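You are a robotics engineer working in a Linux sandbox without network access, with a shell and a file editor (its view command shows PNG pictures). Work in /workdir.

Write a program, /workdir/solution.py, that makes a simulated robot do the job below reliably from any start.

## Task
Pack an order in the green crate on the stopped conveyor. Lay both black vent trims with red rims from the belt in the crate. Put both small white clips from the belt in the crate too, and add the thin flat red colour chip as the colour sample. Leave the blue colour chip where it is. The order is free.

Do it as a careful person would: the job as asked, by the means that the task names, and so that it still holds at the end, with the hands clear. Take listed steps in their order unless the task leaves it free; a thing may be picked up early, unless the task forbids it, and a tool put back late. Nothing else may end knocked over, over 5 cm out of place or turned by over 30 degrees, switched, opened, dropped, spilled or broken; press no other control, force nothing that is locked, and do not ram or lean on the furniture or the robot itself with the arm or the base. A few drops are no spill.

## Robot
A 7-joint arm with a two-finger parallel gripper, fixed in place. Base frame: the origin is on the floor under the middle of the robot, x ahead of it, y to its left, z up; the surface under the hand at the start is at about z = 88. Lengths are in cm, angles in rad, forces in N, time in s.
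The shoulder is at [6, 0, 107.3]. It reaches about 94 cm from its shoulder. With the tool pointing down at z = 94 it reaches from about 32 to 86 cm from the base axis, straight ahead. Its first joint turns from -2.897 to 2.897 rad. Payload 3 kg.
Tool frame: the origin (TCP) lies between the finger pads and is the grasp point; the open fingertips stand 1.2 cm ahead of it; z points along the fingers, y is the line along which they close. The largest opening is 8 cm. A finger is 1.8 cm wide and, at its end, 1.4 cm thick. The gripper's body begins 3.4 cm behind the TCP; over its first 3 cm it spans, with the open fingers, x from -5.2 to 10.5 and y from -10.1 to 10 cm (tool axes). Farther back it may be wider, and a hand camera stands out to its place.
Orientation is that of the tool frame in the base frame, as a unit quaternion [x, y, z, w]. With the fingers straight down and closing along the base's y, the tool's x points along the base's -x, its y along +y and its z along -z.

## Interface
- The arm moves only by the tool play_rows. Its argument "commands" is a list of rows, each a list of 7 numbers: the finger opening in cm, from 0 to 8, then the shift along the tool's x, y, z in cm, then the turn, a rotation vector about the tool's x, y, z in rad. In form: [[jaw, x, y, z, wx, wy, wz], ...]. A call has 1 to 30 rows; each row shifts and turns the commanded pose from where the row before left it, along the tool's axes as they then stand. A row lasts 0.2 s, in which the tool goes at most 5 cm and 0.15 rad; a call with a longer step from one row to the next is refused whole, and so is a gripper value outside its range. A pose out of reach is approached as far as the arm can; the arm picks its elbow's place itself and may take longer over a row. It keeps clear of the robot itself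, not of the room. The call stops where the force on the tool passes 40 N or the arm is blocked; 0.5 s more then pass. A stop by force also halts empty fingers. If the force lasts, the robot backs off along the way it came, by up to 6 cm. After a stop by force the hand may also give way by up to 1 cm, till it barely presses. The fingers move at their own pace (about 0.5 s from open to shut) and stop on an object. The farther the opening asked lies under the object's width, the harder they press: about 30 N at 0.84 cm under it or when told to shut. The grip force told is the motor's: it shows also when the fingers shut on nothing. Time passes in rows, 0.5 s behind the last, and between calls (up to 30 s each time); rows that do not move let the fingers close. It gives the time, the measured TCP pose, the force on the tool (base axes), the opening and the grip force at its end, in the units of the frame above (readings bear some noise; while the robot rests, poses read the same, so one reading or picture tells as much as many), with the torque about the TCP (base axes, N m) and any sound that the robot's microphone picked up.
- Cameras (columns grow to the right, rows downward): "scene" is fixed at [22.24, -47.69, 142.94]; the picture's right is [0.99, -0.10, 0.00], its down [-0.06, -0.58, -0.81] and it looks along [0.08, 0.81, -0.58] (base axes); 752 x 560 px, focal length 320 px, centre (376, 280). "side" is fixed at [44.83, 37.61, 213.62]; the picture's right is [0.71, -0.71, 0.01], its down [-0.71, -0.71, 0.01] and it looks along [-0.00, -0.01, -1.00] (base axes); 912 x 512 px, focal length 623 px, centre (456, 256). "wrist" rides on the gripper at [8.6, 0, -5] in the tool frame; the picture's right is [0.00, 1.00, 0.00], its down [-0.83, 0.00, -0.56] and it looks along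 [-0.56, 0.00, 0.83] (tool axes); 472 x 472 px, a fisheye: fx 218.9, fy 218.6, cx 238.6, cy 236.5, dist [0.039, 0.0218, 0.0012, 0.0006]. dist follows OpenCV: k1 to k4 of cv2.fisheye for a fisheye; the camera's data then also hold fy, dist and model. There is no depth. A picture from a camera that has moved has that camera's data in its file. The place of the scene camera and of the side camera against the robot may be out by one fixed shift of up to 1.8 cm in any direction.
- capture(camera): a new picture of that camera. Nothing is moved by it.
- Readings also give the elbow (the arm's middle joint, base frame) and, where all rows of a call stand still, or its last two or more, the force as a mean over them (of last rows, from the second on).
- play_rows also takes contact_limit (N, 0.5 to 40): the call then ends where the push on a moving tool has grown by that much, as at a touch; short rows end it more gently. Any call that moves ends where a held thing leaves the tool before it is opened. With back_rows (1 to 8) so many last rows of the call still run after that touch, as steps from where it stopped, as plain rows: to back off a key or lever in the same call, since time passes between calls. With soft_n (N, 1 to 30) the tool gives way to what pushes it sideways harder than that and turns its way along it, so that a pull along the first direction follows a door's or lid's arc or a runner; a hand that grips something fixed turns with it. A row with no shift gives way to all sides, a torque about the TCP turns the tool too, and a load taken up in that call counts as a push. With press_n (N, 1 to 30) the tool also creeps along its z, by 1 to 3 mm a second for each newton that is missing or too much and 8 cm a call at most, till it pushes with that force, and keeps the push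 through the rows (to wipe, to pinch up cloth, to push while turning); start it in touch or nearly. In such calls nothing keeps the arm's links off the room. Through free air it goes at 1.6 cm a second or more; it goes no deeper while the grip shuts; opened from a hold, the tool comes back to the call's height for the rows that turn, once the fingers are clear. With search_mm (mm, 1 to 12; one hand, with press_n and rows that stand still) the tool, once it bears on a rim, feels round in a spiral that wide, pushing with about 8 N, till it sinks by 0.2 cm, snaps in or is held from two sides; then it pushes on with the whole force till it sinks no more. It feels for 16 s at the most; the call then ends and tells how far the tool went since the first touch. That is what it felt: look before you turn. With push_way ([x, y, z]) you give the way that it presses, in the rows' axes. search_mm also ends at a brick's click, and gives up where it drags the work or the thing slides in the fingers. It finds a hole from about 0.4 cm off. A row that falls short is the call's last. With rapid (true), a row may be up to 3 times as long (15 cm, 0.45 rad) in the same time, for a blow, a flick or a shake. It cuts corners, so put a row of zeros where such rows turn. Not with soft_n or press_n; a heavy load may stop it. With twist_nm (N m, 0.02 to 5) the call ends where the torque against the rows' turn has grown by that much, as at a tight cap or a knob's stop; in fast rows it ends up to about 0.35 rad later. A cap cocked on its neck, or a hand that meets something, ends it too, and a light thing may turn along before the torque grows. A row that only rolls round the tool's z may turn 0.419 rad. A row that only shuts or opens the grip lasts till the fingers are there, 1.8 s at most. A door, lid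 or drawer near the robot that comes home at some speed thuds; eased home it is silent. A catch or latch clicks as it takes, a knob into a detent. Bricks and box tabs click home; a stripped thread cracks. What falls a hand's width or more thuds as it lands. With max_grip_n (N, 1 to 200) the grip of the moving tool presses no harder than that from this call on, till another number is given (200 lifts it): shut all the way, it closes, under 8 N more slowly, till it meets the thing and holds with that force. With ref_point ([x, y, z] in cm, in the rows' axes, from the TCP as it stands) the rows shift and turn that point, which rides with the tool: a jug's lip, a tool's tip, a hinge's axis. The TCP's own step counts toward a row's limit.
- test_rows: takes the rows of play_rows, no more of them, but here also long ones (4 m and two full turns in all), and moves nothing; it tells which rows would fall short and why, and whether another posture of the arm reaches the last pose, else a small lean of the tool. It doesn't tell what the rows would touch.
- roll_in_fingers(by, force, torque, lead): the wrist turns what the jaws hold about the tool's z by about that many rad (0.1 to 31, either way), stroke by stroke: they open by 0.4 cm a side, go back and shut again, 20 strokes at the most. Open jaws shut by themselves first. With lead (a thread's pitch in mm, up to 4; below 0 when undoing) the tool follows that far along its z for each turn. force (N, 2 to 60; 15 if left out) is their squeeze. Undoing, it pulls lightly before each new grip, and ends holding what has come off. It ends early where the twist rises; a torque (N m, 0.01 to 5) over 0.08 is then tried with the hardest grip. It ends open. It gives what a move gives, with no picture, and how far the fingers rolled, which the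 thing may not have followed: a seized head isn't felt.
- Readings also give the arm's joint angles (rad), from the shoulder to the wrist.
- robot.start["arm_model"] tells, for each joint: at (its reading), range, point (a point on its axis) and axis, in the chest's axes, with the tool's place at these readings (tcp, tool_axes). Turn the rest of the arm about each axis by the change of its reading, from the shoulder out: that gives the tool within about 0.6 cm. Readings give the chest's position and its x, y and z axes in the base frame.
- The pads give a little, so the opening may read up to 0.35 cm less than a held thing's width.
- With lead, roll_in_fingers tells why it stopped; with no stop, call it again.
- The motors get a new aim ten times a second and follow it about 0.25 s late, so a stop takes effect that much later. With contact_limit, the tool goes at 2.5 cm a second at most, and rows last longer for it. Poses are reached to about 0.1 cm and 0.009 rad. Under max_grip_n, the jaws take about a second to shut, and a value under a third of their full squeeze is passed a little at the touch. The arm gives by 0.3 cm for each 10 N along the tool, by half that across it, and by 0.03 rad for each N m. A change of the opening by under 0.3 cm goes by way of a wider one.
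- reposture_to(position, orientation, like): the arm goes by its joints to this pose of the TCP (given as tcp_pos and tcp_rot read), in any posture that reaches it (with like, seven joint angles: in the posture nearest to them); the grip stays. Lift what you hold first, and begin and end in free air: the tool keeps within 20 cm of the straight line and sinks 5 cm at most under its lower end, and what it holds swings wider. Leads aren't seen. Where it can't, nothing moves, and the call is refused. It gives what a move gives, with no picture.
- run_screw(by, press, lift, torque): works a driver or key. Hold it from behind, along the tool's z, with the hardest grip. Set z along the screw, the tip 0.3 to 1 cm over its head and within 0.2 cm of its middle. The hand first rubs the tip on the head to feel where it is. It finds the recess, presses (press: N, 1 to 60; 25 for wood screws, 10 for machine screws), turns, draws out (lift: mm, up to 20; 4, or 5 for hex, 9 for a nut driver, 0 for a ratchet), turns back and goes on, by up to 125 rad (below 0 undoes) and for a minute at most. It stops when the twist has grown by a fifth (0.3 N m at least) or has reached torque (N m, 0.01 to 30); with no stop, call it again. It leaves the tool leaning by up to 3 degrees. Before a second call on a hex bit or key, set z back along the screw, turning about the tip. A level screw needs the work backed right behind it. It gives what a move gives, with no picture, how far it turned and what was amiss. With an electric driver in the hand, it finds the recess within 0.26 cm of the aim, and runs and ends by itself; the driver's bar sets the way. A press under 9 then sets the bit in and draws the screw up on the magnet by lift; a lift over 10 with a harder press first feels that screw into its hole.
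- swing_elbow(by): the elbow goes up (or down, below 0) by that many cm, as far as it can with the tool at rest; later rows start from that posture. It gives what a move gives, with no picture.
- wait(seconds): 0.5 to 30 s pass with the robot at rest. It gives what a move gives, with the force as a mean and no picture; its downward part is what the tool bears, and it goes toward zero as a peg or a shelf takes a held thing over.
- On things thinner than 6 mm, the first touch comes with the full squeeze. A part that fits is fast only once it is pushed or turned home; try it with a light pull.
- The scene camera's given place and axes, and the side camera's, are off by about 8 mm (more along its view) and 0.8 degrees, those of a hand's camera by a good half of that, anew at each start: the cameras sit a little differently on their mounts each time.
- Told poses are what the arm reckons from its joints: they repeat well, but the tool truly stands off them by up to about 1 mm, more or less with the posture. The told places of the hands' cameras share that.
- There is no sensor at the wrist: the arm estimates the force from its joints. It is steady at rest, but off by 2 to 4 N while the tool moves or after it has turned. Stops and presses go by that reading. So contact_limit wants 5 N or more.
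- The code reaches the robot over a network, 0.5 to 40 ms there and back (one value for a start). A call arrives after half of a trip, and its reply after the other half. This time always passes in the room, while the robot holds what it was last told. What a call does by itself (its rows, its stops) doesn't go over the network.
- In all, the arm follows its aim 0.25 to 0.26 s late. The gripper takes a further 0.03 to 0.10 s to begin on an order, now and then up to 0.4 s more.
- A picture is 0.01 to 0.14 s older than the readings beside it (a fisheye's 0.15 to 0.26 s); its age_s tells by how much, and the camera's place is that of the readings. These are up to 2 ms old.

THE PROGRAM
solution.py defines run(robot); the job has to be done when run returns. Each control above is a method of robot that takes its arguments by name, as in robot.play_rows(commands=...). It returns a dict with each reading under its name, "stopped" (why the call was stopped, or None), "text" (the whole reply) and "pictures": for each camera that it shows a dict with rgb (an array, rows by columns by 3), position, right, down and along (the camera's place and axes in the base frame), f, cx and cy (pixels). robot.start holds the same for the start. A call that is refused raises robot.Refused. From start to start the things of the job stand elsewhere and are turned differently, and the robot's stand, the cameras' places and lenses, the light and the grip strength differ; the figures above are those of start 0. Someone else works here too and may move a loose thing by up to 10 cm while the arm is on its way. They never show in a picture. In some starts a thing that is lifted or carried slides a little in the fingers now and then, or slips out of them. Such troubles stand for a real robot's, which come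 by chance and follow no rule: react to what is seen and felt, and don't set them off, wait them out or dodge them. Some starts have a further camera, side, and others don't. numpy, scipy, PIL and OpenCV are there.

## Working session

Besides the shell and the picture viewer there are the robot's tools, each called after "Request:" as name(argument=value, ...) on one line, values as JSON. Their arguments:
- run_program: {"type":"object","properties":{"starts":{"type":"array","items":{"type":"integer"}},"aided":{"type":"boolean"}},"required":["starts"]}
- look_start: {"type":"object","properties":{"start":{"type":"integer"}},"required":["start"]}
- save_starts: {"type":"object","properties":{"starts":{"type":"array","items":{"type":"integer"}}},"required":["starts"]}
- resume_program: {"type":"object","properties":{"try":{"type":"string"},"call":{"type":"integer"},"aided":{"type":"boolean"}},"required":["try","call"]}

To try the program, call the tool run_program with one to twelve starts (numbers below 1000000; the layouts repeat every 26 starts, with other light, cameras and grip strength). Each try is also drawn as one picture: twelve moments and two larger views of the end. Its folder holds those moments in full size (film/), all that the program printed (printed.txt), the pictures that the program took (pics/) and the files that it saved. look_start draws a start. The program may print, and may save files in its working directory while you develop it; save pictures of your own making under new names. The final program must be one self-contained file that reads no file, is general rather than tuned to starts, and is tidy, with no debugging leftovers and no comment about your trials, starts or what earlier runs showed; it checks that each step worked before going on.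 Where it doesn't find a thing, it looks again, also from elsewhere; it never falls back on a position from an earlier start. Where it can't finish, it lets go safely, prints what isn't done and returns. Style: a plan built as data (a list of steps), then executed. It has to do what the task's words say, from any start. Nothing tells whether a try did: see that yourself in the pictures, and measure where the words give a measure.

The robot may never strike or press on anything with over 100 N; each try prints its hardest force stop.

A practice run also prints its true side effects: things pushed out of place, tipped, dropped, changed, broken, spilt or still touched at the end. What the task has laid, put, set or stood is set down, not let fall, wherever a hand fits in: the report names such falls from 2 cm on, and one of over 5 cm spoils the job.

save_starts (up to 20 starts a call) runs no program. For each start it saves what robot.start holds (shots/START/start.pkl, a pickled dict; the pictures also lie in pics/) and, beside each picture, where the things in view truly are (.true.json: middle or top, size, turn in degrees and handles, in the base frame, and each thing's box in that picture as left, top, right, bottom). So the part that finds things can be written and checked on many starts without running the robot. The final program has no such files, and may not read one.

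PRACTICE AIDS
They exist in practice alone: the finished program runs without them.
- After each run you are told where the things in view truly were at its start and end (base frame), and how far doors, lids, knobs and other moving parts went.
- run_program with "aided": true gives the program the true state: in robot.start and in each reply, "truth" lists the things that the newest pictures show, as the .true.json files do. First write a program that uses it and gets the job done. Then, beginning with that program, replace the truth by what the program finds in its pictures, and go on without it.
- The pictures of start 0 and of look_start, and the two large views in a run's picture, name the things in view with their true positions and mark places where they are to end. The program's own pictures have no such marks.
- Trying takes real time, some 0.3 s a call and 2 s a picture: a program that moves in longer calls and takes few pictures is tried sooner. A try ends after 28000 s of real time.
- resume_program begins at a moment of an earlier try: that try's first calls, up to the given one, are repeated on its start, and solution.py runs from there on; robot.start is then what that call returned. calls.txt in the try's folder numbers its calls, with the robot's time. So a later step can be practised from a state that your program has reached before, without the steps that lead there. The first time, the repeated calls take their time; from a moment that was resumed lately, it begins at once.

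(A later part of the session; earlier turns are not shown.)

```bash
cd /workdir; cat solution.py | sed -n 860,1300p
```

```text
    """The stance for a grip; the tool leans by that much against the thing, which may itself lie aslant."""
    x, y, height, yaw, _ = grip
    dip = FINGERTIP * (np.cos(lean) - 1) + 0.9 * abs(np.sin(lean))
    ahead = thing.pose[:3, :2] @ heading(yaw)
    return np.array([*carried(thing.pose, [(x, y, height + dip)])[0], np.arctan2(ahead[1], ahead[0]),
                     lean + np.arcsin(ahead[2])])


def in_hand(thing, stance):
    """The thing posed in the tool's frame; the fingers set a trim square to themselves."""
    pose = np.linalg.inv(tool_pose(stance)) @ thing.pose
    if thing.kind is TRIM:
        pose = rigid([0, 0, 0], Rotation.from_rotvec(np.cross(pose[:3, 2], [0, 0, -1])).as_matrix()) @ pose
    return Thing(thing.kind, pose)


def plan_grasp(room, thing, sequels=None):
    """The best way to take a thing; sequels tells for each grip how well the thing can then be laid down."""
    kind, room, stances, drawbacks = thing.kind, room.without(thing), [], []
    if not kind.symmetry:
        thing = Thing(kind, lying(*thing.place, yaw_of(room.crate), thing.level))
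    extras = [AMPLE - max(sequel.merit, -2) for sequel in sequels] if sequels else np.zeros(len(kind.grips))
    for (grip, extra), lean in product(zip(kind.grips, extras), kind.leans):
        cant = abs(thing.pose[2, :2] @ heading(grip[3] + np.pi / 2))
        if cant < 0.3:
            stances.append(grip_stance(thing, grip, lean))
            drawbacks.append(grip[4] + extra + 2 * abs(lean) + 3 * cant)
    if not stances:
        return Approach()
    return best_approach(room, stances, np.array(drawbacks), kind.wide, level=thing.level)


def plan_lift(room, stance, opening, load, level, bumps=()):
    """The way up; from under the crate's overhanging rim, a rod or the place of a bump, it first leads sideways."""
    options = []
    for length, way in [(0, 0), *product((1.5, 3, 4.5), np.arange(12) * np.pi / 6)]:
        low = shifted(backed(stance, stance[2] + (0 if bumps else 0.8)), length * heading(way))
        path = [low, backed(low, CARRY_Z)]
        margin = room.margin(between(path), opening, load, level).min()
        drawback = 0.1 * length + 2 * sum(np.linalg.norm(low[:2] - bump[:2]) < 1.4 for bump in bumps)
        options.append(Approach(path if length else path[1:], margin, min(margin, FAIR) - drawback))
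    return best_of(options)


def plan_drag(room, thing):
    """The way for the open fingers down onto a flat thing in the crate, and with it to where it can be taken."""
    room, yaw = room.without(thing), yaw_of(thing.pose)
    if thing.pose[2, 2] < 0.94 or thing.level > BELT_Z + 5:
        return Approach()
    skew = wrap(yaw_of(room.crate) + np.pi / 2 - yaw, np.pi)
    goals = [Thing(thing.kind, lying(x, y, yaw + skew, thing.level))
             for x, y, _ in carried(room.crate, [(-3.9, 0, 0), (3.9, 0, 0)])]
    goal = max(goals, key=lambda goal: plan_grasp(room, goal).merit - 0.1 * np.linalg.norm(goal.place - thing.place))
    stroke = np.array([*(goal.place - thing.place), 0, np.clip(2 * skew, -0.3, 0.3), 0])    # it turns half as far
    stances = room.unwound([grip_stance(thing, (x, y, thing.kind.height + FINGERTIP, turn, 0), 0)
                            for x, y, turn in product(range(-7, 8), range(-7, 8), np.arange(24) * np.pi / 12)])
    bearing = -thing.outside(carried(tool_pose(stances), fingers(8)[[0, 3], :3]))
    stances = stances[bearing.max(1) > 0.3]
    drawbacks = (np.maximum(FAIR - room.margin(stances + stroke, 8, level=thing.level), 0) +
                 0.1 * np.maximum(5 - bearing[bearing.max(1) > 0.3], 0).sum(1))
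    approach = best_approach(room, stances, drawbacks, 8, level=thing.level, wanted=FAIR)
    return replace(approach, path=[*approach.path, approach.path[-1] + stroke])


def upright_stances(places, yaws, load):
    """Stances at all these places and yaws with the load's underside at z = 0, and its middles and corners."""
    stances = np.array([(*xy, 0, yaw, 0) for xy, yaw in product(places, yaws)])
    stances[:, 2] = -(tool_pose(stances[0]) @ load.pose)[2, 3]
    poses = tool_pose(stances)
    return stances, (poses @ load.pose)[:, :2, 3], carried(poses, load.corners())


def apart(stances, load, things, room_between):
    """For each stance, whether the load's outline there keeps clear of those of the things."""
    poses, clear = tool_pose(stances) @ load.pose, np.ones(len(stances), bool)
    axes, shape = np.moveaxis(turn2(yaw_of(poses)), -1, 0), Thing(load.kind, np.eye(4))
    for thing in things:
        clear &= shape.outside((thing.balls()[:, :2] - poses[:, None, :2, 3]) @ axes).min(1) > room_between
        clear &= thing.outside(poses[:, :2, 3]) > 0
    return clear


def plan_packing(room, load):
    """The best way to lay a load in the crate: on its floor, or else on the trims that lie there."""
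    large, step = load.kind is TRIM, 0.6
    spots = np.array(list(product(*[np.arange(-count, count + 1) * step for count in (CRATE_INNER - 5) // step])))
    lengthwise = round(2 * yaw_of(load.pose) / np.pi + 1) / 2
    squarely, skews = ([lengthwise, lengthwise + 1], 0.02) if large else (np.arange(4) / 2, 0.04)
    yaws = yaw_of(room.crate) + np.pi * np.add.outer(squarely, [0, -skews, skews]).ravel()
    stances, middles, corners = upright_stances(carried(room.crate, at_height(spots, 0))[:, :2], yaws, load)
    ends = carried(tool_pose(stances), [(-5, -10, 0), (-5, 10, 0), (10, 0, 0)])
    free = (np.abs(room.in_crate_frame(np.hstack([corners, ends]))) < CRATE_INNER).all((1, 2))
    small = [thing for thing in room.packed + room.fallen if thing.kind is not TRIM]
    trims, middles_in_crate = room.in_crate(TRIM), room.in_crate_frame(middles)
    off_middle, drawbacks = np.abs(middles_in_crate[:, 1]), np.zeros(len(stances))
    if large:
        room = replace(room, packed=room.in_crate(CLIP) + trims)
        for thing in small:
            drawbacks += (1.5 if thing.kind is CLIP else 0.1) * ~apart(stances, load, [thing], 0.3)
    else:
        free &= apart(stances, load, small, 0.2)
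        drawbacks += 1.5 * ~apart(stances, load, trim_berths(room) if load.kind is CLIP else [], 0.9)
    for fall in room.falls:     # what has fallen is laid on a fresh spot
        drawbacks += np.interp(np.linalg.norm(middles_in_crate - fall, axis=1), [0, 5.2, 5.8, 8], [2.5, 2, 0.2, 0])
    choices = []
    if not (large and trims):
        choices.append((BELT_Z + CRATE_FLOOR, free, 0.08 * np.abs(off_middle - 3) if large else 0.4 / (1 + off_middle)))
    if trims:
        bearing = -trims[-1].outside(middles)
        extras = 0.04 * np.linalg.norm(middles - trims[-1].place, axis=1) + 0.3 * np.maximum(3.5 - bearing, 0)
        choices.append((trims[-1].top, free & (bearing > (1 if large else 3.5)), extras + 0.5 * (load.kind is CLIP)))
    best = best_of(best_approach(room, (stances + [0, 0, level, 0, 0])[fit], (drawbacks + extras)[fit],
                                 load.kind.loose, load, level, AMPLE if large else FAIR)
                   for level, fit, extras in choices if fit.any())
    return by_the_middle(room, best, load) if best.path and not (large or trims) else best


def by_the_middle(room, approach, load):
    """The same end, reached by going down nearer the crate's middle; by a wall, the hand can pick nothing up."""
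    end = approach.path[-1]
    for share in (0.85, 0.7, 0.55, 0.4, 0.25):
        low = raised(shifted(end, share * (room.crate[:2, 3] - end[:2])), end[2] + LEEWAY)
        path = [raised(low, CARRY_Z), low, raised(end, low[2]), end]
        if room.margin(between(path), load.kind.loose, load).min() > min(approach.margin, FAIR) - 0.1:
            return replace(approach, path=path)
    return approach


def held_trims():
    trim = Thing(TRIM, lying(0, 0, 0))
    return [in_hand(trim, grip_stance(trim, grip, 0)) for grip in TRIM.grips]


def trim_packings(room):
    """For each grip on a trim, the best way to lay the trim in the crate."""
    return [plan_packing(room, load) for load in held_trims()]


def trim_berths(room):
    """A trim as it would lie in the crate, either way round: the part of the floor to be kept free."""
    if room.in_crate(TRIM):
        return []
    packings = zip(trim_packings(replace(room, falls=[])), held_trims(), TRIM.grips)
    best, load, _ = max(packings, key=lambda packing: packing[0].merit - packing[2][4])
    return [Thing(TRIM, tool_pose(end) @ load.pose @ lying(0, 0, turn, 0))
            for end in best.path[-1:] for turn in (0, np.pi)]


def plan_parking(room, load, near):
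    """The best way to lay a load on a free part of the belt, near that place."""
    alongs = room.belt.local([thing.place for thing in room.things] + [room.crate[:2, 3], near])[:, 1]
    places = room.belt.world(np.arange(-18, 19, 3.0)[:, None], np.arange(alongs.min(), alongs.max() + 16, 2.0))
    yaws = room.belt.facing + np.arange(4) * np.pi / 2
    stances, middles, corners = upright_stances(places.reshape(-1, 2), yaws, load)
    fit = room.belt.holds(corners, 1).all(1) & (room.outside_crate(corners).min(1) > 3)
    fit &= apart(stances, load, room.things, 1)
    if not fit.any():
        return Approach()
    small = room.on_belt(CLIP) + room.on_belt(RED_CHIP)
    drawbacks = 0.02 * np.linalg.norm(middles - near, axis=1) + 1.5 * ~apart(stances, load, small, 3)
    return best_approach(room, (stances + [0, 0, BELT_Z, 0, 0])[fit], drawbacks[fit], load.kind.loose, load)


def plan_route(room, start, goal, opening, load=None):
    """Waypoints from one stance to another: the first of a list of ever wider ways that is clear."""
    need = min(2.3, *room.margin([start, goal], opening, load)) - 0.3
    middle = np.mean([start, goal], 0)
    alongs = room.belt.local([start, goal])[:, 1]
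    detours = [[]] + [[np.array([*room.belt.world(across, along), 0, yaw, 0]) for yaw in yaws]
                      for along in (alongs.mean(), alongs.min() + 12, alongs.min() + 25) for across in (0, -10, 10)
                      for yaws in ([middle[3]], [goal[3]], [start[3]], [start[3], goal[3]])]
    routes = [[start, goal]]
    for z in [z for z in (CARRY_Z, CARRY_Z + 2, ROD_Z + 5, HIGH_Z) if z > min(start[2], goal[2]) - 1]:
        routes += [[start, *raised([*first, *detour, *last], z), goal] for detour in detours
                   for first, last in (([start], [goal]), ([], [goal]), ([start], []))]
    best = Approach()
    for route in routes:
        margin = room.margin(between(route, 2.5), opening, load).min()
        best = best_of([best, Approach(route, margin - need, margin)])
        if margin > need:
            break
    return best


def vantage(room, target, z):
    """A stance at that height from which the hand's camera sees a place on the belt well."""
    back = np.arange(-12, 70, 2.0)
    lean = -np.clip(np.arctan2(back, z + 5 - BELT_Z), 0, 0.45)
    places = target - back[:, None] * heading(room.azimuth(target))
    stances = np.column_stack([at_height(places, z), np.full(len(back), room.azimuth(target) + np.pi), lean])
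    merits = np.minimum(room.margin(stances, 8), 4) - 0.02 * np.abs(back + 2)
    return stances[merits.argmax()]


@dataclass
class Haul:
    """Sliding the crate like a drawer, by one wall: that wall's outward direction, and how far."""
    outward: float
    length: float

    def result(self, room):
        return room.with_crate(rigid(at_height(self.length * heading(self.outward), 0), np.eye(3)) @ room.crate)

    def has_room(self, room):
        """Whether the crate would stand well on the belt, and come no nearer to a post than is safe."""
        posts, after = room.belt.world(ROD_FROM, np.array(room.rods)), self.result(room)
        clear = after.outside_crate(posts) > np.minimum(room.outside_crate(posts) - 0.3, 2)
        return room.belt.holds(after.crate[:2, 3], 8) and clear.all()

    def would_hit(self, room, thing):
        now, then = (state.outside_crate(thing.balls()).min() for state in (room, self.result(room)))
        return then < min(now - 0.5, 1.5)

    def would_shut_in(self, room, thing):
        return plan_grasp(self.result(room), thing).merit < min(plan_grasp(room, thing).merit - 0.1, 0.7)

    def blockers(self, room):
        """The things on the belt that the crate would come too near, for itself or for the hand."""
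        return [thing for thing in room.things
                if self.would_hit(room, thing) or (thing.kind is not BLUE_CHIP and self.would_shut_in(room, thing))]

    def approach(self, room):
        """The open fingers' way down beside the wall (within it to pull, outside it to push), and along.

        Leaning fingers would press the rim down and tip the crate, so their stroke is short and rises.
        """
        way, options = heading(self.outward), []
        wall = room.crate[:2, 3] + (np.abs(way @ room.crate[:2, :2]) @ CRATE_HALF) * way
        gap, slack = (-3.2, 1.0) if self.length > 0 else (2.1, -1.2)
        for lean in (0, -0.15, -0.3, -0.45, -0.55) if self.length > 0 else (0,):
            z = BELT_Z + CRATE_HEIGHT - 1.1 - 1.6 * lean        # a leaning hand's camera must clear the rim
            hook = room.unwound([*(wall + gap * way), z, self.outward, lean])
            length, rise = (min(self.length, 5), 0.9) if lean else (self.length, 0)
            path = [backed(hook, CARRY_Z), hook, raised(shifted(hook, (length + slack) * way), z + rise)]
            margin = replace(room, crate=None).margin(between(path), 8).min()
            options.append(Approach(path, margin, min(margin, FAIR) + lean))
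        return best_of(options)


def trims_merit(room):
    """How well the worst placed trim on the belt can be taken and laid in the crate."""
    sequels = trim_packings(room)
    return min([plan_grasp(room, trim, sequels).merit for trim in room.on_belt(TRIM)] + [best_of(sequels).merit])


def plan_haul(room):
    """How to draw the crate out from under the rods so that the trims can be laid in; None if there is no need."""
    best, merit = None, trims_merit(room)
    if merit > FAIR:
        return None
    along = room.belt.local(room.crate[:2, 3])[1]
    lack = max([rod + 10 - along for rod in room.rods if rod < along + 15] + [5])
    for outward in yaw_of(room.crate) + np.arange(4) * np.pi / 2:
        gain = np.sin(outward - room.belt.facing)
        for share in (1, 0.85, 0.7, 0.55) if gain > 0.6 else ():
            haul = Haul(outward, share * lack / gain)
            after, blockers = haul.result(room), haul.blockers(room)
            drawback = 1 - share + 0.3 * len(blockers)
            allowed = haul.has_room(room) and all(thing.kind is not BLUE_CHIP for thing in blockers)
            if allowed and AMPLE - drawback > merit:
                after.things = [thing for thing in after.things if thing not in blockers]
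                hauled = min(trims_merit(after), haul.approach(room).margin + 0.5) - drawback
                best, merit = (haul, hauled) if hauled > merit else (best, merit)
    return best


def plan_shove(room, thing):
    """How to push the crate away from a thing on the belt that is too near it for the hand; None if that won't do."""
    for length, outward in product((4.5, 7, 10), yaw_of(room.crate) + np.arange(4) * np.pi / 2):
        shove = Haul(outward, -length)
        after = shove.result(room)
        if (shove.has_room(room) and not any(shove.would_hit(room, other) for other in room.things) and
                min(shove.approach(room).margin, Haul(outward, length).approach(after).margin) > LEAST and
                plan_grasp(after, thing).margin > 2 * LEAST):
            return shove
    return None

# ---------------------------------------------------------------- moving
class Trouble(Exception):
    """Something did not work out; the step that met it may be tried anew."""


# Manners of moving: the longest shift and turn of a row, and the push at which the move ends.
FREE = dict(step=4.5, turn=0.13)
LADEN = dict(step=2.6, turn=0.08)
SLOW = dict(step=1.2, turn=0.04)
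WARY = dict(step=0.5, turn=0.03, contact_limit=9)
FEELING = dict(step=0.14, turn=0.01, contact_limit=5.5)
HAULING = dict(step=0.5, turn=0.03, contact_limit=28)
DRAGGING = dict(step=0.4, turn=0.02, press_n=10)
EMPTY = 0.15        # shut fingers that are nearer together than this hold nothing


class Arm:
    def __init__(self, robot):
        self.robot, self.opening = robot, 8.0
        self.shoulder = np.add(robot.start["chest position"], robot.start["arm_model"]["point"][1])
        self._note(robot.start)

    def _note(self, reply):
        self.pose = rigid(reply["tcp_pos"], Rotation.from_quat(reply["tcp_rot"]).as_matrix())
        self.gap, self.elbow = reply["finger_gap"], np.array(reply["elbow"])
        away, (x, y, z) = self.pose[:3, 3] - self.shoulder, self.pose[:3, :3].T
        rough = np.arctan2(away[1], away[0]) + np.pi - reply["joint angles"][6]
        yaw = rough + wrap(np.arctan2(y[0], -y[1]) - rough)
        self.stance = np.array([*self.pose[:3, 3], yaw, np.arctan2(x[2], -z[2])])
        return reply["stopped"]

    def _play(self, rows, **options):
        try:
            return self._note(self.robot.play_rows(commands=np.asarray(rows, float).tolist(), **options))
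        except self.robot.Refused as refusal:
            raise Trouble(f"a move was refused ({refusal})") from refusal

    def move(self, goal, step, turn, **options):
        """Goes straight to a stance, gently at both ends; gives the reason if it was stopped."""
        start, span = self.stance, goal - self.stance
        steps = max(np.linalg.norm(span[:3]) / step, np.abs(span[3:]).sum() / turn)
        ramp = 2 if step > 1 and steps > 0.5 else 0
        calls = int(steps / 27) + 1
        for call in range(calls):
            count = int(steps / calls) + 1 + ramp
            pace = np.minimum(np.minimum(np.arange(1, count + 1), np.arange(count, 0, -1)), ramp + 1)
            shares = (call + np.cumsum(pace) / pace.sum()) / calls
            poses = np.concatenate([[self.pose], tool_pose(start + shares[:, None] * span)])
            deltas = np.linalg.inv(poses[:-1]) @ poses[1:]
            rows = np.column_stack([np.full(count, self.opening), deltas[:, :3, 3],
                                    Rotation.from_matrix(deltas[:, :3, :3]).as_rotvec()])
            stop = self._play(rows, **options)
            if stop:
                return stop
        return None

    def error(self, goal):
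        """How far the hand is from a stance, with its turn counted at 10 cm from the tool's axis."""
        return np.linalg.norm((goal - self.stance) * [1, 1, 1, 10, 10])

    def reach(self, goal, manner, within=1.0):
        """Goes to a stance and makes sure that it got there."""
        for _ in range(3):
            if self.error(goal) < 0.1:
                return
            stop = self.move(goal, **manner)
            if stop and self.error(goal) > within:
                raise Trouble(f"the arm was stopped ({stop.split(';')[0]})")
            if self.error(goal) < within:
                return
        if self.error(goal) > within + 0.3:
            raise Trouble("the arm fell short of its goal")

    def feel_down(self, lowest, expected):
        """Sinks until it touches, and tells whether it did. A touch over the expected height is tried twice."""
        goal = backed(self.stance, lowest)
        touched = self.move(goal, **FEELING)
        if touched and self.stance[2] > expected:
            touched = self.move(goal, **FEELING)
        return bool(touched)

    def grip(self, opening):
        """Sets the fingers; a limit above their strength makes them shut slowly, yet with all their force."""
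        self.opening = opening
        for _ in range(3):
            if not self._play([[opening, 0, 0, 0, 0, 0, 0]] * 2, max_grip_n=100):
                return

    def drag(self, stroke):
        """Presses on what the fingertips touch, and takes it along."""
        self._play([[self.opening, 0, 0, 0, 0, 0, 0]] * 3, press_n=DRAGGING["press_n"])
        self.move(self.stance + stroke, **DRAGGING)

    def raise_elbow(self, height):
        if self.elbow[2] < height - 1.0:
            with suppress(self.robot.Refused):
                self._note(self.robot.swing_elbow(by=float(height - self.elbow[2])))

    def picture(self):
        return self.robot.capture(camera="wrist")["pictures"]["wrist"]


# ---------------------------------------------------------------- the job
def in_plain_view(thing, view):
    """Whether the view would have to show the thing, if it were still there."""
    corners = thing.corners()
    around = corners + 1.5 * unit(corners - thing.pose[:3, 3])
    near = np.linalg.norm(thing.place - view.place[:2]) < 0.8 * (view.place[2] - BELT_Z)
    return near and view.sample(view.rgb, around[None])[1].all()


def follow_thing(stance, before, after):
    """The stance carried along with a thing that is seen anew, and how far that takes it."""
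    symmetry = before.kind.symmetry
    turn = wrap(yaw_of(after.pose) - yaw_of(before.pose), symmetry) if symmetry else 0.0
    place = after.place + turn2(turn) @ (stance[:2] - before.place)
    rise = (after.pose @ np.linalg.solve(before.pose, [*stance[:3], 1]))[2] - stance[2]
    moved = np.linalg.norm(place - stance[:2]) + 10 * abs(turn) + 0.5 * abs(rise)
    return np.array([*place, stance[2] + rise, stance[3] + turn, stance[4]]), moved


def nearest(things, place):
    return min(things, key=lambda thing: np.linalg.norm(thing.place - place), default=None)


class Packer:
    def __init__(self, robot):
        self.arm, self.start_pictures = Arm(robot), list(robot.start["pictures"].values())
        self.room = Room(self.arm.shoulder)
        self.mount = np.zeros(6)        # correction to the hand camera's told place
        self.casts = []                 # the colour of white in each of its pictures
        self.views = []                 # those of the first survey
        self.load = None                # what the hand holds, posed in the tool's frame
        self.aim = None                 # the stance at which it is to be let go
        self.trail = []                 # the way back out to free air
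        self.bumps = []                 # where that way was barred
        self.hauls = []                 # those still to be undone, each with the place where the crate stood

    # ------------------------------------------------------------ getting about
    def has_lost_load(self):
        return self.load is not None and self.arm.gap < EMPTY

    def go(self, stance, manner, within=1.0):
        self.arm.reach(stance, manner, within)
        if self.has_lost_load():
            raise Trouble(f"the {self.load.kind.name} has slipped")

    def travel(self, goal):
        self.back_out()
        route = plan_route(self.room, self.arm.stance, goal, self.arm.gap, self.load)
        if route.merit < LEAST and route.margin < 0:
            raise Trouble("there is no clear way")
        for stance in route.path[1:]:
            self.go(stance, LADEN if self.load else FREE)
        if not self.load:
            self.arm.raise_elbow(self.room.posture(goal)[1][2])

    def follow(self, path, manner=WARY, within=0.3):
        """Goes in among the things, and remembers the way back."""
        for stance in path:
            self.trail.append(self.arm.stance)
            self.go(stance, manner, within)

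    def back_out(self):
```

```bash
cd /workdir; cat solution.py | sed -n 1300,1762p
```

```text
    def back_out(self):
        """Goes back to free air; after a bump, warily and by another way."""
        arm = self.arm
        while self.trail:
            last = len(self.trail) == 1
            manner = WARY if self.bumps else LADEN if last and not self.load else SLOW
            try:
                self.go(self.trail[-1], manner, 3 if last else 1)
            except Trouble:
                if not self.has_lost_load():
                    self.bumps.append(arm.stance)
                    self.trail = plan_lift(self.room, arm.stance, arm.gap, self.load, BELT_Z, self.bumps).path[::-1]
                raise
            self.trail.pop()
        self.bumps = []

    def open_to(self, opening):
        self.back_out()
        self.arm.grip(opening)

    # ------------------------------------------------------------ looking
    def look(self, stance=None):
        if stance is not None:
            self.travel(stance)
        picture = self.arm.picture()
        self.casts += colour_cast(picture)
        return View(picture, self.mount, self.cast())

    def cast(self):
        return np.median(self.casts or [np.ones(3)], 0)

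    def look_at(self, place, attempt=0):
        """A view of a place from above; each further attempt is made from somewhere else."""
        aside = (0, 7, 10, 13)[attempt % 4] * heading(2.4 * attempt)
        return self.look(vantage(self.room, place + aside, HIGH_Z))

    def look_along(self, alongs, across=0.0):
        if self.room.belt.local(self.arm.stance)[1] > np.mean(alongs):
            alongs = alongs[::-1]
        return [self.look_at(self.room.belt.world(across, along)) for along in alongs]

    def notice(self, views, kinds=KINDS):
        """Brings the list of the things on the belt up to date with these views."""
        room = self.room
        for kind in kinds:
            sightings = [(view, Thing(kind, pose)) for view in views for pose in kind.find(view, room.belt, BELT_Z)]
            sightings.sort(key=lambda sighting: np.linalg.norm(sighting[0].place - sighting[1].pose[:3, 3]))
            unseen = [thing for thing in room.on_belt(kind) if not any(in_plain_view(thing, view) for view in views)]
            glossy, kept = room.on_belt(RED_CHIP) + room.on_belt(BLUE_CHIP) if kind is CLIP else [], []
            seen = [thing for view, thing in sightings
                    if room.is_credible(thing, view) and all(chip.outside(thing.place) > 0 for chip in glossy)]
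            for thing in seen + unseen:
                if all(np.linalg.norm(thing.place - other.place) > kind.same for other in kept):
                    kept.append(thing)
            room.things = [thing for thing in room.things if thing.kind is not kind] + kept
            room.fallen = [thing for thing in room.fallen
                           if not (thing.kind is kind and thing.seen and any(map(thing.coincides, kept)))]

    def notice_crate(self, views):
        """Brings the crate's pose up to date with these views, if they show it clearly."""
        crate, sides = fit_crate(views, self.room.belt, self.room.crate)
        if sides >= 3 and self.room.crate is None:
            self.room.crate = crate
        elif sides >= 3:
            yaw = yaw_of(self.room.crate)
            self.room = self.room.with_crate(lying(*crate[:2, 3], yaw + wrap(yaw_of(crate) - yaw, np.pi)))
        return sides >= 3

    def look_at_crate(self, first=0):
        for attempt in range(first, first + 4):
            view = self.look_at(self.room.crate[:2, 3], attempt)
            if self.notice_crate([view]):
                return view
        raise Trouble("the crate is not clearly seen")

    def spot_in_crate(self, thing, view):
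        """Notes whether the view shows a thing in the crate, and if so how it lies."""
        pose = self.room.find_again(thing, view)
        if pose is not None and self.room.outside_crate(pose[:2, 3]) < -1:
            thing.pose, thing.seen = lying(*pose[:2, 3], yaw_of(pose), pose[2, 3]), True

    def locate(self, thing):
        """Looks how a fallen thing lies."""
        view = self.look_at(thing.place, thing.tries - 1)
        self.notice_crate([view])
        pose = self.room.find_again(thing, view)
        if pose is None:
            raise Trouble(f"the fallen {thing.kind.name} is not seen")
        if not thing.seen:
            self.room.falls += list(self.room.in_crate_frame([thing.place, pose[:2, 3]]))
        thing.pose, thing.seen = pose, True

    def search(self, kind):
        """The things of a kind on the belt; if none is known, the belt is looked over, and again from elsewhere."""
        for attempt in range(2):
            if not self.room.on_belt(kind):
                self.notice(self.look_along(np.array([-45, -15, 15, 45]) + 14 * attempt, -8 * attempt))
        return self.room.on_belt(kind)

    # ------------------------------------------------------------ handling
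    def choose(self, kind, count):
        """The thing of a kind to take next, or None: one that has fallen, else the nearest that gave no trouble."""
        room = self.room
        fallen = [thing for thing in room.fallen if thing.kind is kind]
        for thing in fallen:
            if thing.tries < 5:
                thing.tries += 1
                self.locate(thing)
                return thing
        if len(room.in_crate(kind)) + len(fallen) >= count:
            return None
        things = self.search(kind)
        if not things:
            raise Trouble(f"no {kind.name} is seen on the belt")
        return min(things, key=lambda thing: room.outside_crate(thing.place)
                   + 100 * (sum(thing.outside(snag) < 2 for snag in room.snags) // 2))

    def sight(self, thing, stance):
        """The thing as it is now seen from a stance, or None."""
        known, view = self.room.things, self.look(stance)
        if thing in self.room.fallen:
            pose = self.room.find_again(thing, view)
            thing.pose = thing.pose if pose is None else pose
            return None if pose is None else thing
        self.notice([view])
        match = nearest([other for other in self.room.on_belt(thing.kind) if other not in known], thing.place)
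        return match if match and np.linalg.norm(match.place - thing.place) < 12 else None

    def drag(self, thing):
        """Slides a flat thing in the crate to where the hand has room to take it; tells whether it could."""
        approach = plan_drag(self.room, thing)
        if approach.margin < LEAST:
            return False
        above, touch, end = approach.path
        self.open_to(8.0)
        self.travel(above)
        self.follow([backed(touch, touch[2] + 2)])
        if self.arm.feel_down(touch[2] - 2, touch[2] + 1):
            self.arm.drag(end - touch)
        self.trail += list(raised([touch, self.arm.stance], self.arm.stance[2] + 1.5))
        return self.sight(thing, vantage(self.room, thing.place, HIGH_Z)) is not None

    def make_room(self, thing, margin):
        """Parts a thing from the crate's wall if that hinders the hand; tells whether it did."""
        if self.room.outside_crate(thing.place) < 0:
            return margin < 2 * LEAST and thing.kind is not CLIP and self.drag(thing)
        shove = plan_shove(self.room, thing) if margin < LEAST else None
        if shove:
            self.haul(shove)
        return bool(shove)

    def hover(self, thing, sequels):
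        """Brings the hand over a thing and looks closely; gives the thing as seen, and the stance to take it."""
        for _ in range(6):
            grasp, before = plan_grasp(self.room, thing, sequels), replace(thing)
            if self.make_room(thing, grasp.margin):
                continue
            if grasp.margin < LEAST:
                self.room.snags += [np.append(thing.place, [0, 0, 0])] * 2
                self.notice([self.look_at(thing.place, 1)])
                raise Trouble(f"the {thing.kind.name} cannot be reached")
            self.open_to(thing.kind.wide)
            seen = self.sight(thing, grasp.path[0]) or self.sight(thing, vantage(self.room, thing.place, CARRY_Z + 8))
            if seen is None:
                self.room.things = self.room.without(thing).things
                raise Trouble(f"the {thing.kind.name} is no longer there")
            (end, moved), thing = follow_thing(grasp.path[-1], before, seen), seen
            if moved < 1.0:
                self.travel(backed(end, CARRY_Z))
                return thing, end
        raise Trouble(f"the {thing.kind.name}'s place is not clear")

    def take(self, thing, sequels=None):
        """Picks a thing up and makes sure that it is well held."""
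        kind, arm, fell = thing.kind, self.arm, thing in self.room.fallen
        doubt = 1.1 if fell else 0.2        # about its height
        thing, end = self.hover(thing, sequels)
        self.room.snags.append(end)
        self.follow([backed(end, end[2] + 3)], WARY if fell else LADEN)
        arm.reach(backed(end, end[2] + doubt + 0.4) if kind.by_touch else end, WARY, 0.2)
        if kind.by_touch:
            touched = arm.feel_down(end[2] - doubt - 0.2, end[2] + 0.15)
            if arm.stance[2] > end[2] + doubt or not (fell or (touched and arm.stance[2] > end[2] - doubt)):
                raise Trouble(f"the fingertips did not come down right at the {kind.name}")
        elif thing.level > BELT_Z + 1:      # on a trim, a clip sinks in between the louvres
            arm.feel_down(end[2] - 0.65, end[2])
        arm.grip(0.0)
        if not kind.held[0] < arm.gap < kind.held[1]:
            arm.grip(kind.wide)
            raise Trouble(f"the fingers missed the {kind.name}")
        self.room.snags.pop()
        self.load, self.aim = in_hand(thing, end if fell else arm.stance), None
        self.room = self.room.without(thing)
        if kind is TRIM:
            self.trail = plan_lift(self.room, arm.stance, kind.loose, self.load, thing.level).path[::-1]
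        self.back_out()
        if not kind.held[0] < arm.gap < kind.held[1] or (kind is TRIM and self.sag() > 3.2):
            thing.pose = self.set_down([backed(arm.stance, end[2])], leeway=9).pose
            (self.room.fallen if fell else self.room.things).append(thing)
            raise Trouble(f"the {kind.name} hung askew")

    def sag(self):
        """By how much the held trim is seen to hang lower than it would if it were level."""
        level = self.arm.pose @ self.load.pose
        pose, share = fit_trim(self.look(), level, leeway=(0.15, 1.0, 0.1))
        return level[2, 3] - Thing(TRIM, pose).corners()[:, 2].min() if share > 0.25 else np.inf

    def lay(self, approach, leeway=LEEWAY):
        """Carries the load to its place and sets it down there."""
        if approach.margin < LEAST:
            raise Trouble(f"there is no room for the {self.load.kind.name}")
        self.travel(approach.path[0])
        return self.set_down(approach.path[1:], leeway)

    def set_down(self, path, leeway):
        """Lowers the load till it rests, at most leeway above the path's end; lets go, and gives it as it lies."""
        *way, end = path
        kind, arm, self.aim = self.load.kind, self.arm, end
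        self.room.snags.append(end)
        self.follow([*way, backed(end, end[2] + leeway)])
        rests = arm.feel_down(end[2] - 5, end[2] + 0.6)
        if self.has_lost_load():
            raise Trouble(f"the {kind.name} has slipped")
        if not rests or arm.stance[2] > end[2] + leeway - 0.2:
            raise Trouble(f"the {kind.name} did not come to rest where it should")
        self.room.snags.pop()
        pose = tool_pose(end) @ self.load.pose
        arm.grip(max(kind.loose, arm.gap + 1.0))
        self.load = None
        return Thing(kind, lying(*pose[:2, 3], yaw_of(pose), pose[2, 3]))

    def note_laid(self, thing):
        """Counts a thing as laid in the crate, and looks whether it is there."""
        self.room.packed.append(thing)
        self.room.falls = []
        view = self.look_at_crate()
        self.spot_in_crate(self.room.packed[-1], view)

    def note_loss(self):
        """Looks for a load that has slipped. Unless it was all but down in its place, it has to be laid anew."""
        kind, pose, self.load = self.load.kind, self.arm.pose @ self.load.pose, None
        lost = Thing(kind, lying(*pose[:2, 3], yaw_of(pose), self.room.level_at(pose[:2, 3])))
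        if self.aim is not None and self.arm.error(self.aim) < 1.8 and self.room.outside_crate(lost.place) < 0:
            self.note_laid(lost)
            return
        known = len(self.room.on_belt(kind))
        try:
            self.open_to(kind.wide)
            self.notice([self.look_at(lost.place)])
        finally:
            self.room.fallen += [lost] * (len(self.room.on_belt(kind)) <= known)

    def recover(self):
        """Gets out into free air with an empty hand; a load that is still held goes back on the belt."""
        if self.has_lost_load():
            self.note_loss()
        self.back_out()
        if self.load:
            place = (self.arm.pose @ self.load.pose)[:2, 3]
            self.room.things.append(self.lay(plan_parking(self.room, self.load, place), leeway=7))
            self.back_out()

    def stroke(self, haul):
        """Slides the crate some way with the open fingers, and looks where it has got to."""
        approach = haul.approach(self.room)
        if approach.margin < LEAST:
            raise Trouble("the crate's wall cannot be reached")
        (above, hook, end), way = approach.path, heading(haul.outward)
        self.open_to(8.0)
        self.travel(above)
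        self.follow([hook])
        self.arm.move(end, **HAULING)
        free = shifted(self.arm.stance, -0.8 * np.sign(haul.length) * way)
        self.trail = [backed(free, CARRY_Z), free]
        self.room = replace(haul, length=(free - hook)[:2] @ way).result(self.room)
        self.look_at_crate()

    def slide_crate(self, outward, goal):
        """Slides the crate by the wall that faces about that way, until it has come to the goal."""
        for _ in range(4):
            outward += wrap(yaw_of(self.room.crate) - outward, np.pi / 2)
            haul = Haul(outward, (goal - self.room.crate[:2, 3]) @ heading(outward))
            if abs(haul.length) < 1.5:
                return
            self.stroke(haul)
        raise Trouble("the crate did not go all the way")

    def haul(self, haul):
        """Moves the crate, and notes how to bring it back."""
        self.hauls.append((haul, self.room.crate[:2, 3]))
        self.slide_crate(haul.outward, haul.result(self.room).crate[:2, 3])

    def undo_haul(self):
        haul, place = self.hauls[-1]
        self.slide_crate(haul.outward, place)
        self.hauls.pop()

    def undo_shoves(self):
        """Brings back a crate that was pushed aside, as far as its way is clear."""
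        for haul, _ in self.hauls[::-1]:
            if haul.length > 0 or replace(haul, length=-haul.length).blockers(self.room):
                return
            self.undo_haul()

    # ------------------------------------------------------------ the steps of the plan
    def find_conveyor(self, attempt):
        self.arm.reach(raised(self.arm.stance, max(self.arm.stance[2], HIGH_Z)), FREE)
        views = [View(picture) for picture in self.start_pictures]
        if attempt:
            azimuth = (0, 0.8, -0.8)[attempt % 3]
            place = self.arm.shoulder[:2] + 48 * heading(azimuth)
            self.arm.reach(np.array([*place, HIGH_Z, azimuth + np.pi, 0]), FREE)
            views = [self.look()]
        self.room.belt, score = find_belt(views, np.radians(np.arange(-100, 100, 1.5)), 0.5)
        if score < 0.15:
            raise Trouble("the conveyor is not seen")

    def interpret(self, kinds):
        """Takes the belt, the rods, the crate and these kinds of things from the views of the survey."""
        room = self.room
        for view in self.views:
            view.remount(self.mount)
            view.balance(self.cast())
        room.belt = find_belt(self.views, room.belt.facing + np.radians(np.arange(-3, 3.1, 0.25)), 0.25)[0]
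        room.rods = find_rods(self.views, room.belt)
        if not any(map(self.notice_crate, [self.views] + [[view] for view in self.views[::-1]])):
            raise Trouble("the crate is not clearly seen")
        self.notice(self.views, kinds)

    def survey(self, attempt):
        self.views += self.look_along(np.array([-62, -36, -8, 22, 52]) + 7 * attempt, -4 * attempt)
        self.interpret((RED_CHIP, BLUE_CHIP))
        if not self.room.things:
            raise Trouble("no colour chip is seen")

    def calibrate(self, attempt):
        """Finds how the hand's camera sits, from a chip seen from several sides."""
        room, views = self.room, []
        chips = sorted(room.things, key=lambda chip: abs(np.linalg.norm(chip.place - room.shoulder[:2]) - 55))
        place = chips[attempt % len(chips)].place
        for turn, z in ((1.7, 106), (3.1, 110), (4.5, 105), (5.7, 108)):
            yaw = room.azimuth(place) + turn
            stances = np.array([(*(place - back * heading(room.azimuth(place)) - 2 * heading(yaw)), z, yaw, 0)
                                for back in (0, 3, -3, 6, -6, 9, 12, 15)])
            clear = room.margin(stances, 8) > 3
            views += [self.look(stances[clear][0])] if clear.any() else []
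        mount, misfit = fit_mount(self.views + views, room.belt)
        if misfit > 1.5:
            raise Trouble("the chip's sightings do not agree")
        self.mount = mount

    def take_stock(self, attempt):
        along = self.room.belt.local(self.room.crate[:2, 3])[1]
        self.views += self.look_along([along + 12 + 5 * attempt], -6) + [self.look_at(self.room.crate[:2, 3], attempt)]
        self.interpret(KINDS)
        self.search(TRIM)

    def draw_crate_out(self, attempt):
        """Where a rod bars the way into the crate, draws the crate out from under it, clearing its way first."""
        haul = plan_haul(self.room)
        if haul is None:
            return
        for blocker in haul.blockers(self.room):
            self.take(nearest(self.room.on_belt(blocker.kind), blocker.place) or blocker)
            parked = self.lay(plan_parking(haul.result(self.room), self.load, blocker.place))
            self.room.things.append(parked)
        self.notice([self.look_at(self.room.crate[:2, 3] + (haul.length + 20) * heading(haul.outward))])
        if any(haul.would_hit(self.room, thing) for thing in self.room.things):
            raise Trouble("the crate's way is not clear")
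        self.haul(haul)

    def pack(self, kind, count, attempt):
        """Lays things of a kind in the crate until that many are in it."""
        if attempt > 1 and not self.room.fallen:
            self.look_at_crate(attempt)
            self.draw_crate_out(attempt)
        while thing := self.choose(kind, count):
            self.take(thing, trim_packings(self.room.without(thing)) if kind is TRIM else None)
            self.note_laid(self.lay(plan_packing(self.room, self.load)))
            self.undo_shoves()

    def check_crate(self, attempt):
        """Looks again for what has not been seen in the crate, and for what may have come along on a trim."""
        known = [thing for thing in self.room.fallen if thing.seen]
        self.room.fallen = [thing for thing in known if self.room.outside_crate(thing.place) < 0]
        self.room.packed += [Thing(thing.kind, thing.pose) for thing in known if thing not in self.room.fallen]
        for turn in range(1, 4):
            if not all(thing.seen for thing in self.room.packed):
                view = self.look_at_crate(turn + attempt)
                for thing in [thing for thing in self.room.packed if not thing.seen]:
                    self.spot_in_crate(thing, view)
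        self.room.packed = [thing for thing in self.room.packed if thing.seen]

    def make_up(self, attempt):
        first = attempt % len(ORDER)
        for kind, count in ORDER[first:] + ORDER[:first]:
            self.pack(kind, count, 0)

    def open_points(self):
        """What of the job is not done."""
        points = [f"{count - len(self.room.in_crate(kind))} of {count} {kind.name}(s) not seen laid in the crate"
                  for kind, count in ORDER if len(self.room.in_crate(kind)) < count]
        points += [f"a {thing.kind.name} lies as it fell" for thing in self.room.fallen]
        return points + ["the crate is not back in its place"] * bool(self.hauls)

    def push_crate_back(self, attempt):
        while self.hauls:
            self.look_at_crate(attempt)
            self.undo_haul()

    def withdraw(self, attempt):
        if self.arm.stance[2] < HIGH_Z - 1:
            self.travel(vantage(self.room, self.arm.stance[:2], HIGH_Z))


@dataclass
class Step:
    what: str
    action: callable
    arguments: tuple = ()
    attempts: int = 3
    vital: bool = False     # the later steps cannot do without it


# The small things go in first: from the crate's flat floor they can be picked up again if they slip.
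ORDER = ((CLIP, 2), (RED_CHIP, 1), (TRIM, 2))
PLAN = [
    Step("find the conveyor", Packer.find_conveyor, attempts=4, vital=True),
    Step("look over the belt", Packer.survey, vital=True),
    Step("calibrate the hand's camera", Packer.calibrate),
    Step("find the crate and the things", Packer.take_stock, vital=True),
    Step("draw the crate clear of the rods", Packer.draw_crate_out, attempts=8),
    Step("put both clips in the crate", Packer.pack, ORDER[0], attempts=12),
    Step("add the red chip", Packer.pack, ORDER[1], attempts=10),
    Step("keep the crate clear of the rods", Packer.draw_crate_out, attempts=4),
    Step("lay both vent trims in the crate", Packer.pack, ORDER[2], attempts=14),
    Step("check what is in the crate", Packer.check_crate),
    Step("make up what is missing", Packer.make_up, attempts=6),
    Step("push the crate back to its place", Packer.push_crate_back, attempts=4),
    Step("take the hand clear", Packer.withdraw),
]


def perform(packer, step):
    for attempt in range(step.attempts):
        try:
            packer.recover()
            step.action(packer, *step.arguments, attempt)
            return True
        except Trouble as trouble:
            print(f"{step.what}: {trouble}")
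    return False


def run(robot):
    packer = Packer(robot)
    for step in PLAN:
        if not perform(packer, step):
            print(f"Could not {step.what}.")
            if step.vital:
                break
    points = packer.open_points()
    print("Not done: " + "; ".join(points) if points else "The order is packed.")
```

```bash
cd /workdir; ls runs/035_start1124 runs/035_start1124/pics | head -120; ls runs/035_start1127/pics | head -120; cat dev/ld.py | head -60
```

```text
runs/035_start1124:
calls.txt
film
film.png
pics
printed.txt
solution.py

runs/035_start1124/pics:
000_scene.json
000_scene.png
000_side.json
000_side.png
000_wrist.json
000_wrist.png
004_wrist.json
004_wrist.png
006_wrist.json
006_wrist.png
008_wrist.json
008_wrist.png
011_wrist.json
011_wrist.png
013_wrist.json
013_wrist.png
016_wrist.json
016_wrist.png
018_wrist.json
018_wrist.png
021_wrist.json
021_wrist.png
023_wrist.json
023_wrist.png
027_wrist.json
027_wrist.png
030_wrist.json
030_wrist.png
034_wrist.json
034_wrist.png
043_wrist.json
043_wrist.png
048_wrist.json
048_wrist.png
051_wrist.json
051_wrist.png
063_wrist.json
063_wrist.png
066_wrist.json
066_wrist.png
077_wrist.json
077_wrist.png
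080_wrist.json
080_wrist.png
103_wrist.json
103_wrist.png
108_wrist.json
108_wrist.png
130_wrist.json
130_wrist.png
133_wrist.json
133_wrist.png
149_wrist.json
149_wrist.png
152_wrist.json
152_wrist.png
161_wrist.json
161_wrist.png
170_wrist.json
170_wrist.png
173_wrist.json
173_wrist.png
184_wrist.json
184_wrist.png
187_wrist.json
187_wrist.png
195_wrist.json
195_wrist.png
204_wrist.json
204_wrist.png
206_wrist.json
206_wrist.png
208_wrist.json
208_wrist.png
210_wrist.json
210_wrist.png
212_wrist.json
212_wrist.png
214_wrist.json
214_wrist.png
216_wrist.json
216_wrist.png
219_wrist.json
219_wrist.png
221_wrist.json
221_wrist.png
223_wrist.json
223_wrist.png
225_wrist.json
225_wrist.png
227_wrist.json
227_wrist.png
229_wrist.json
229_wrist.png
231_wrist.json
231_wrist.png
234_wrist.json
234_wrist.png
236_wrist.json
236_wrist.png
238_wrist.json
238_wrist.png
240_wrist.json
240_wrist.png
242_wrist.json
242_wrist.png
244_wrist.json
244_wrist.png
246_wrist.json
246_wrist.png
248_wrist.json
000_scene.json
000_scene.png
000_side.json
000_side.png
000_wrist.json
000_wrist.png
004_wrist.json
004_wrist.png
006_wrist.json
006_wrist.png
008_wrist.json
008_wrist.png
011_wrist.json
011_wrist.png
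013_wrist.json
013_wrist.png
016_wrist.json
016_wrist.png
018_wrist.json
018_wrist.png
021_wrist.json
021_wrist.png
023_wrist.json
023_wrist.png
026_wrist.json
026_wrist.png
028_wrist.json
028_wrist.png
032_wrist.json
032_wrist.png
055_wrist.json
055_wrist.png
061_wrist.json
061_wrist.png
083_wrist.json
083_wrist.png
086_wrist.json
086_wrist.png
098_wrist.json
098_wrist.png
099_wrist.json
099_wrist.png
102_wrist.json
102_wrist.png
113_wrist.json
113_wrist.png
116_wrist.json
116_wrist.png
126_wrist.json
126_wrist.png
129_wrist.json
129_wrist.png
132_wrist.json
132_wrist.png
135_wrist.json
135_wrist.png
137_wrist.json
137_wrist.png
139_wrist.json
139_wrist.png
143_wrist.json
143_wrist.png
154_wrist.json
154_wrist.png
157_wrist.json
157_wrist.png
165_wrist.json
165_wrist.png
174_wrist.json
174_wrist.png
178_wrist.json
178_wrist.png
185_wrist.json
185_wrist.png
193_wrist.json
193_wrist.png
196_wrist.json
196_wrist.png
198_wrist.json
198_wrist.png
200_wrist.json
200_wrist.png
202_wrist.json
202_wrist.png
204_wrist.json
204_wrist.png
206_wrist.json
206_wrist.png
208_wrist.json
208_wrist.png
210_wrist.json
210_wrist.png
213_wrist.json
213_wrist.png
215_wrist.json
215_wrist.png
217_wrist.json
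217_wrist.png
219_wrist.json
219_wrist.png
221_wrist.json
221_wrist.png
223_wrist.json
223_wrist.png
225_wrist.json
225_wrist.png
228_wrist.json
228_wrist.png
230_wrist.json
230_wrist.png
232_wrist.json
232_wrist.png
234_wrist.json
234_wrist.png
236_wrist.json
236_wrist.png
238_wrist.json
238_wrist.png
240_wrist.json
240_wrist.png
from sol import *
import pickle,os
WB=not os.environ.get('NOWB')
def load(run):
    d=pickle.load(open(f'/workdir/runs/{run}/data.pkl','rb'))
    belt=Belt(*d['belt'])
    casts=[np.ones(3)]
    for v in d['views']:
        casts+=colour_cast(v['pic']); v['cast']=np.median(casts[1:] or casts,0) if WB else 1.0; v['view']=View(v['pic'],d['mount'],v['cast'])
    return d['views'],belt
def tr(v,name): return [t for t in v['truth'] if name in t['name'] and 'yaw' in t]
def sheet(imgs,path,cols=4,scale=1):
    imgs=[np.asarray(i).astype(np.uint8) for i in imgs]
    while len(imgs)%cols: imgs.append(imgs[0]*0)
    s=np.vstack([np.hstack(imgs[i:i+cols]) for i in range(0,len(imgs),cols)])
    cv2.imwrite(path,cv2.resize(s,None,fx=scale,fy=scale,interpolation=cv2.INTER_AREA)[...,::-1])
```

```bash
cd /workdir/dev; cat > t_pics.py <<'E'
import sys,cv2,numpy as np
run=sys.argv[1]; ids=sys.argv[2:]
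imgs=[]
for i in ids:
    im=cv2.imread(f'/workdir/runs/{run}/pics/{int(i):03d}_wrist.png')
    cv2.putText(im,i,(5,20),0,0.7,(0,255,255),2); imgs.append(im)
cols=4 if len(imgs)>6 else 3
while len(imgs)%cols: imgs.append(imgs[0]*0)
cv2.imwrite('/tmp/s_'+run+'.png',np.vstack([np.hstack(imgs[i:i+cols]) for i in range(0,len(imgs),cols)]))
E
python3 t_pics.py 035_start1124 130 133 149 152 161 170 173 184 187 195 204 206; python3 t_pics.py 035_start1127 83 86 98 99 102 113 116 126 129 132 143 165
```

```text
(no output)
```

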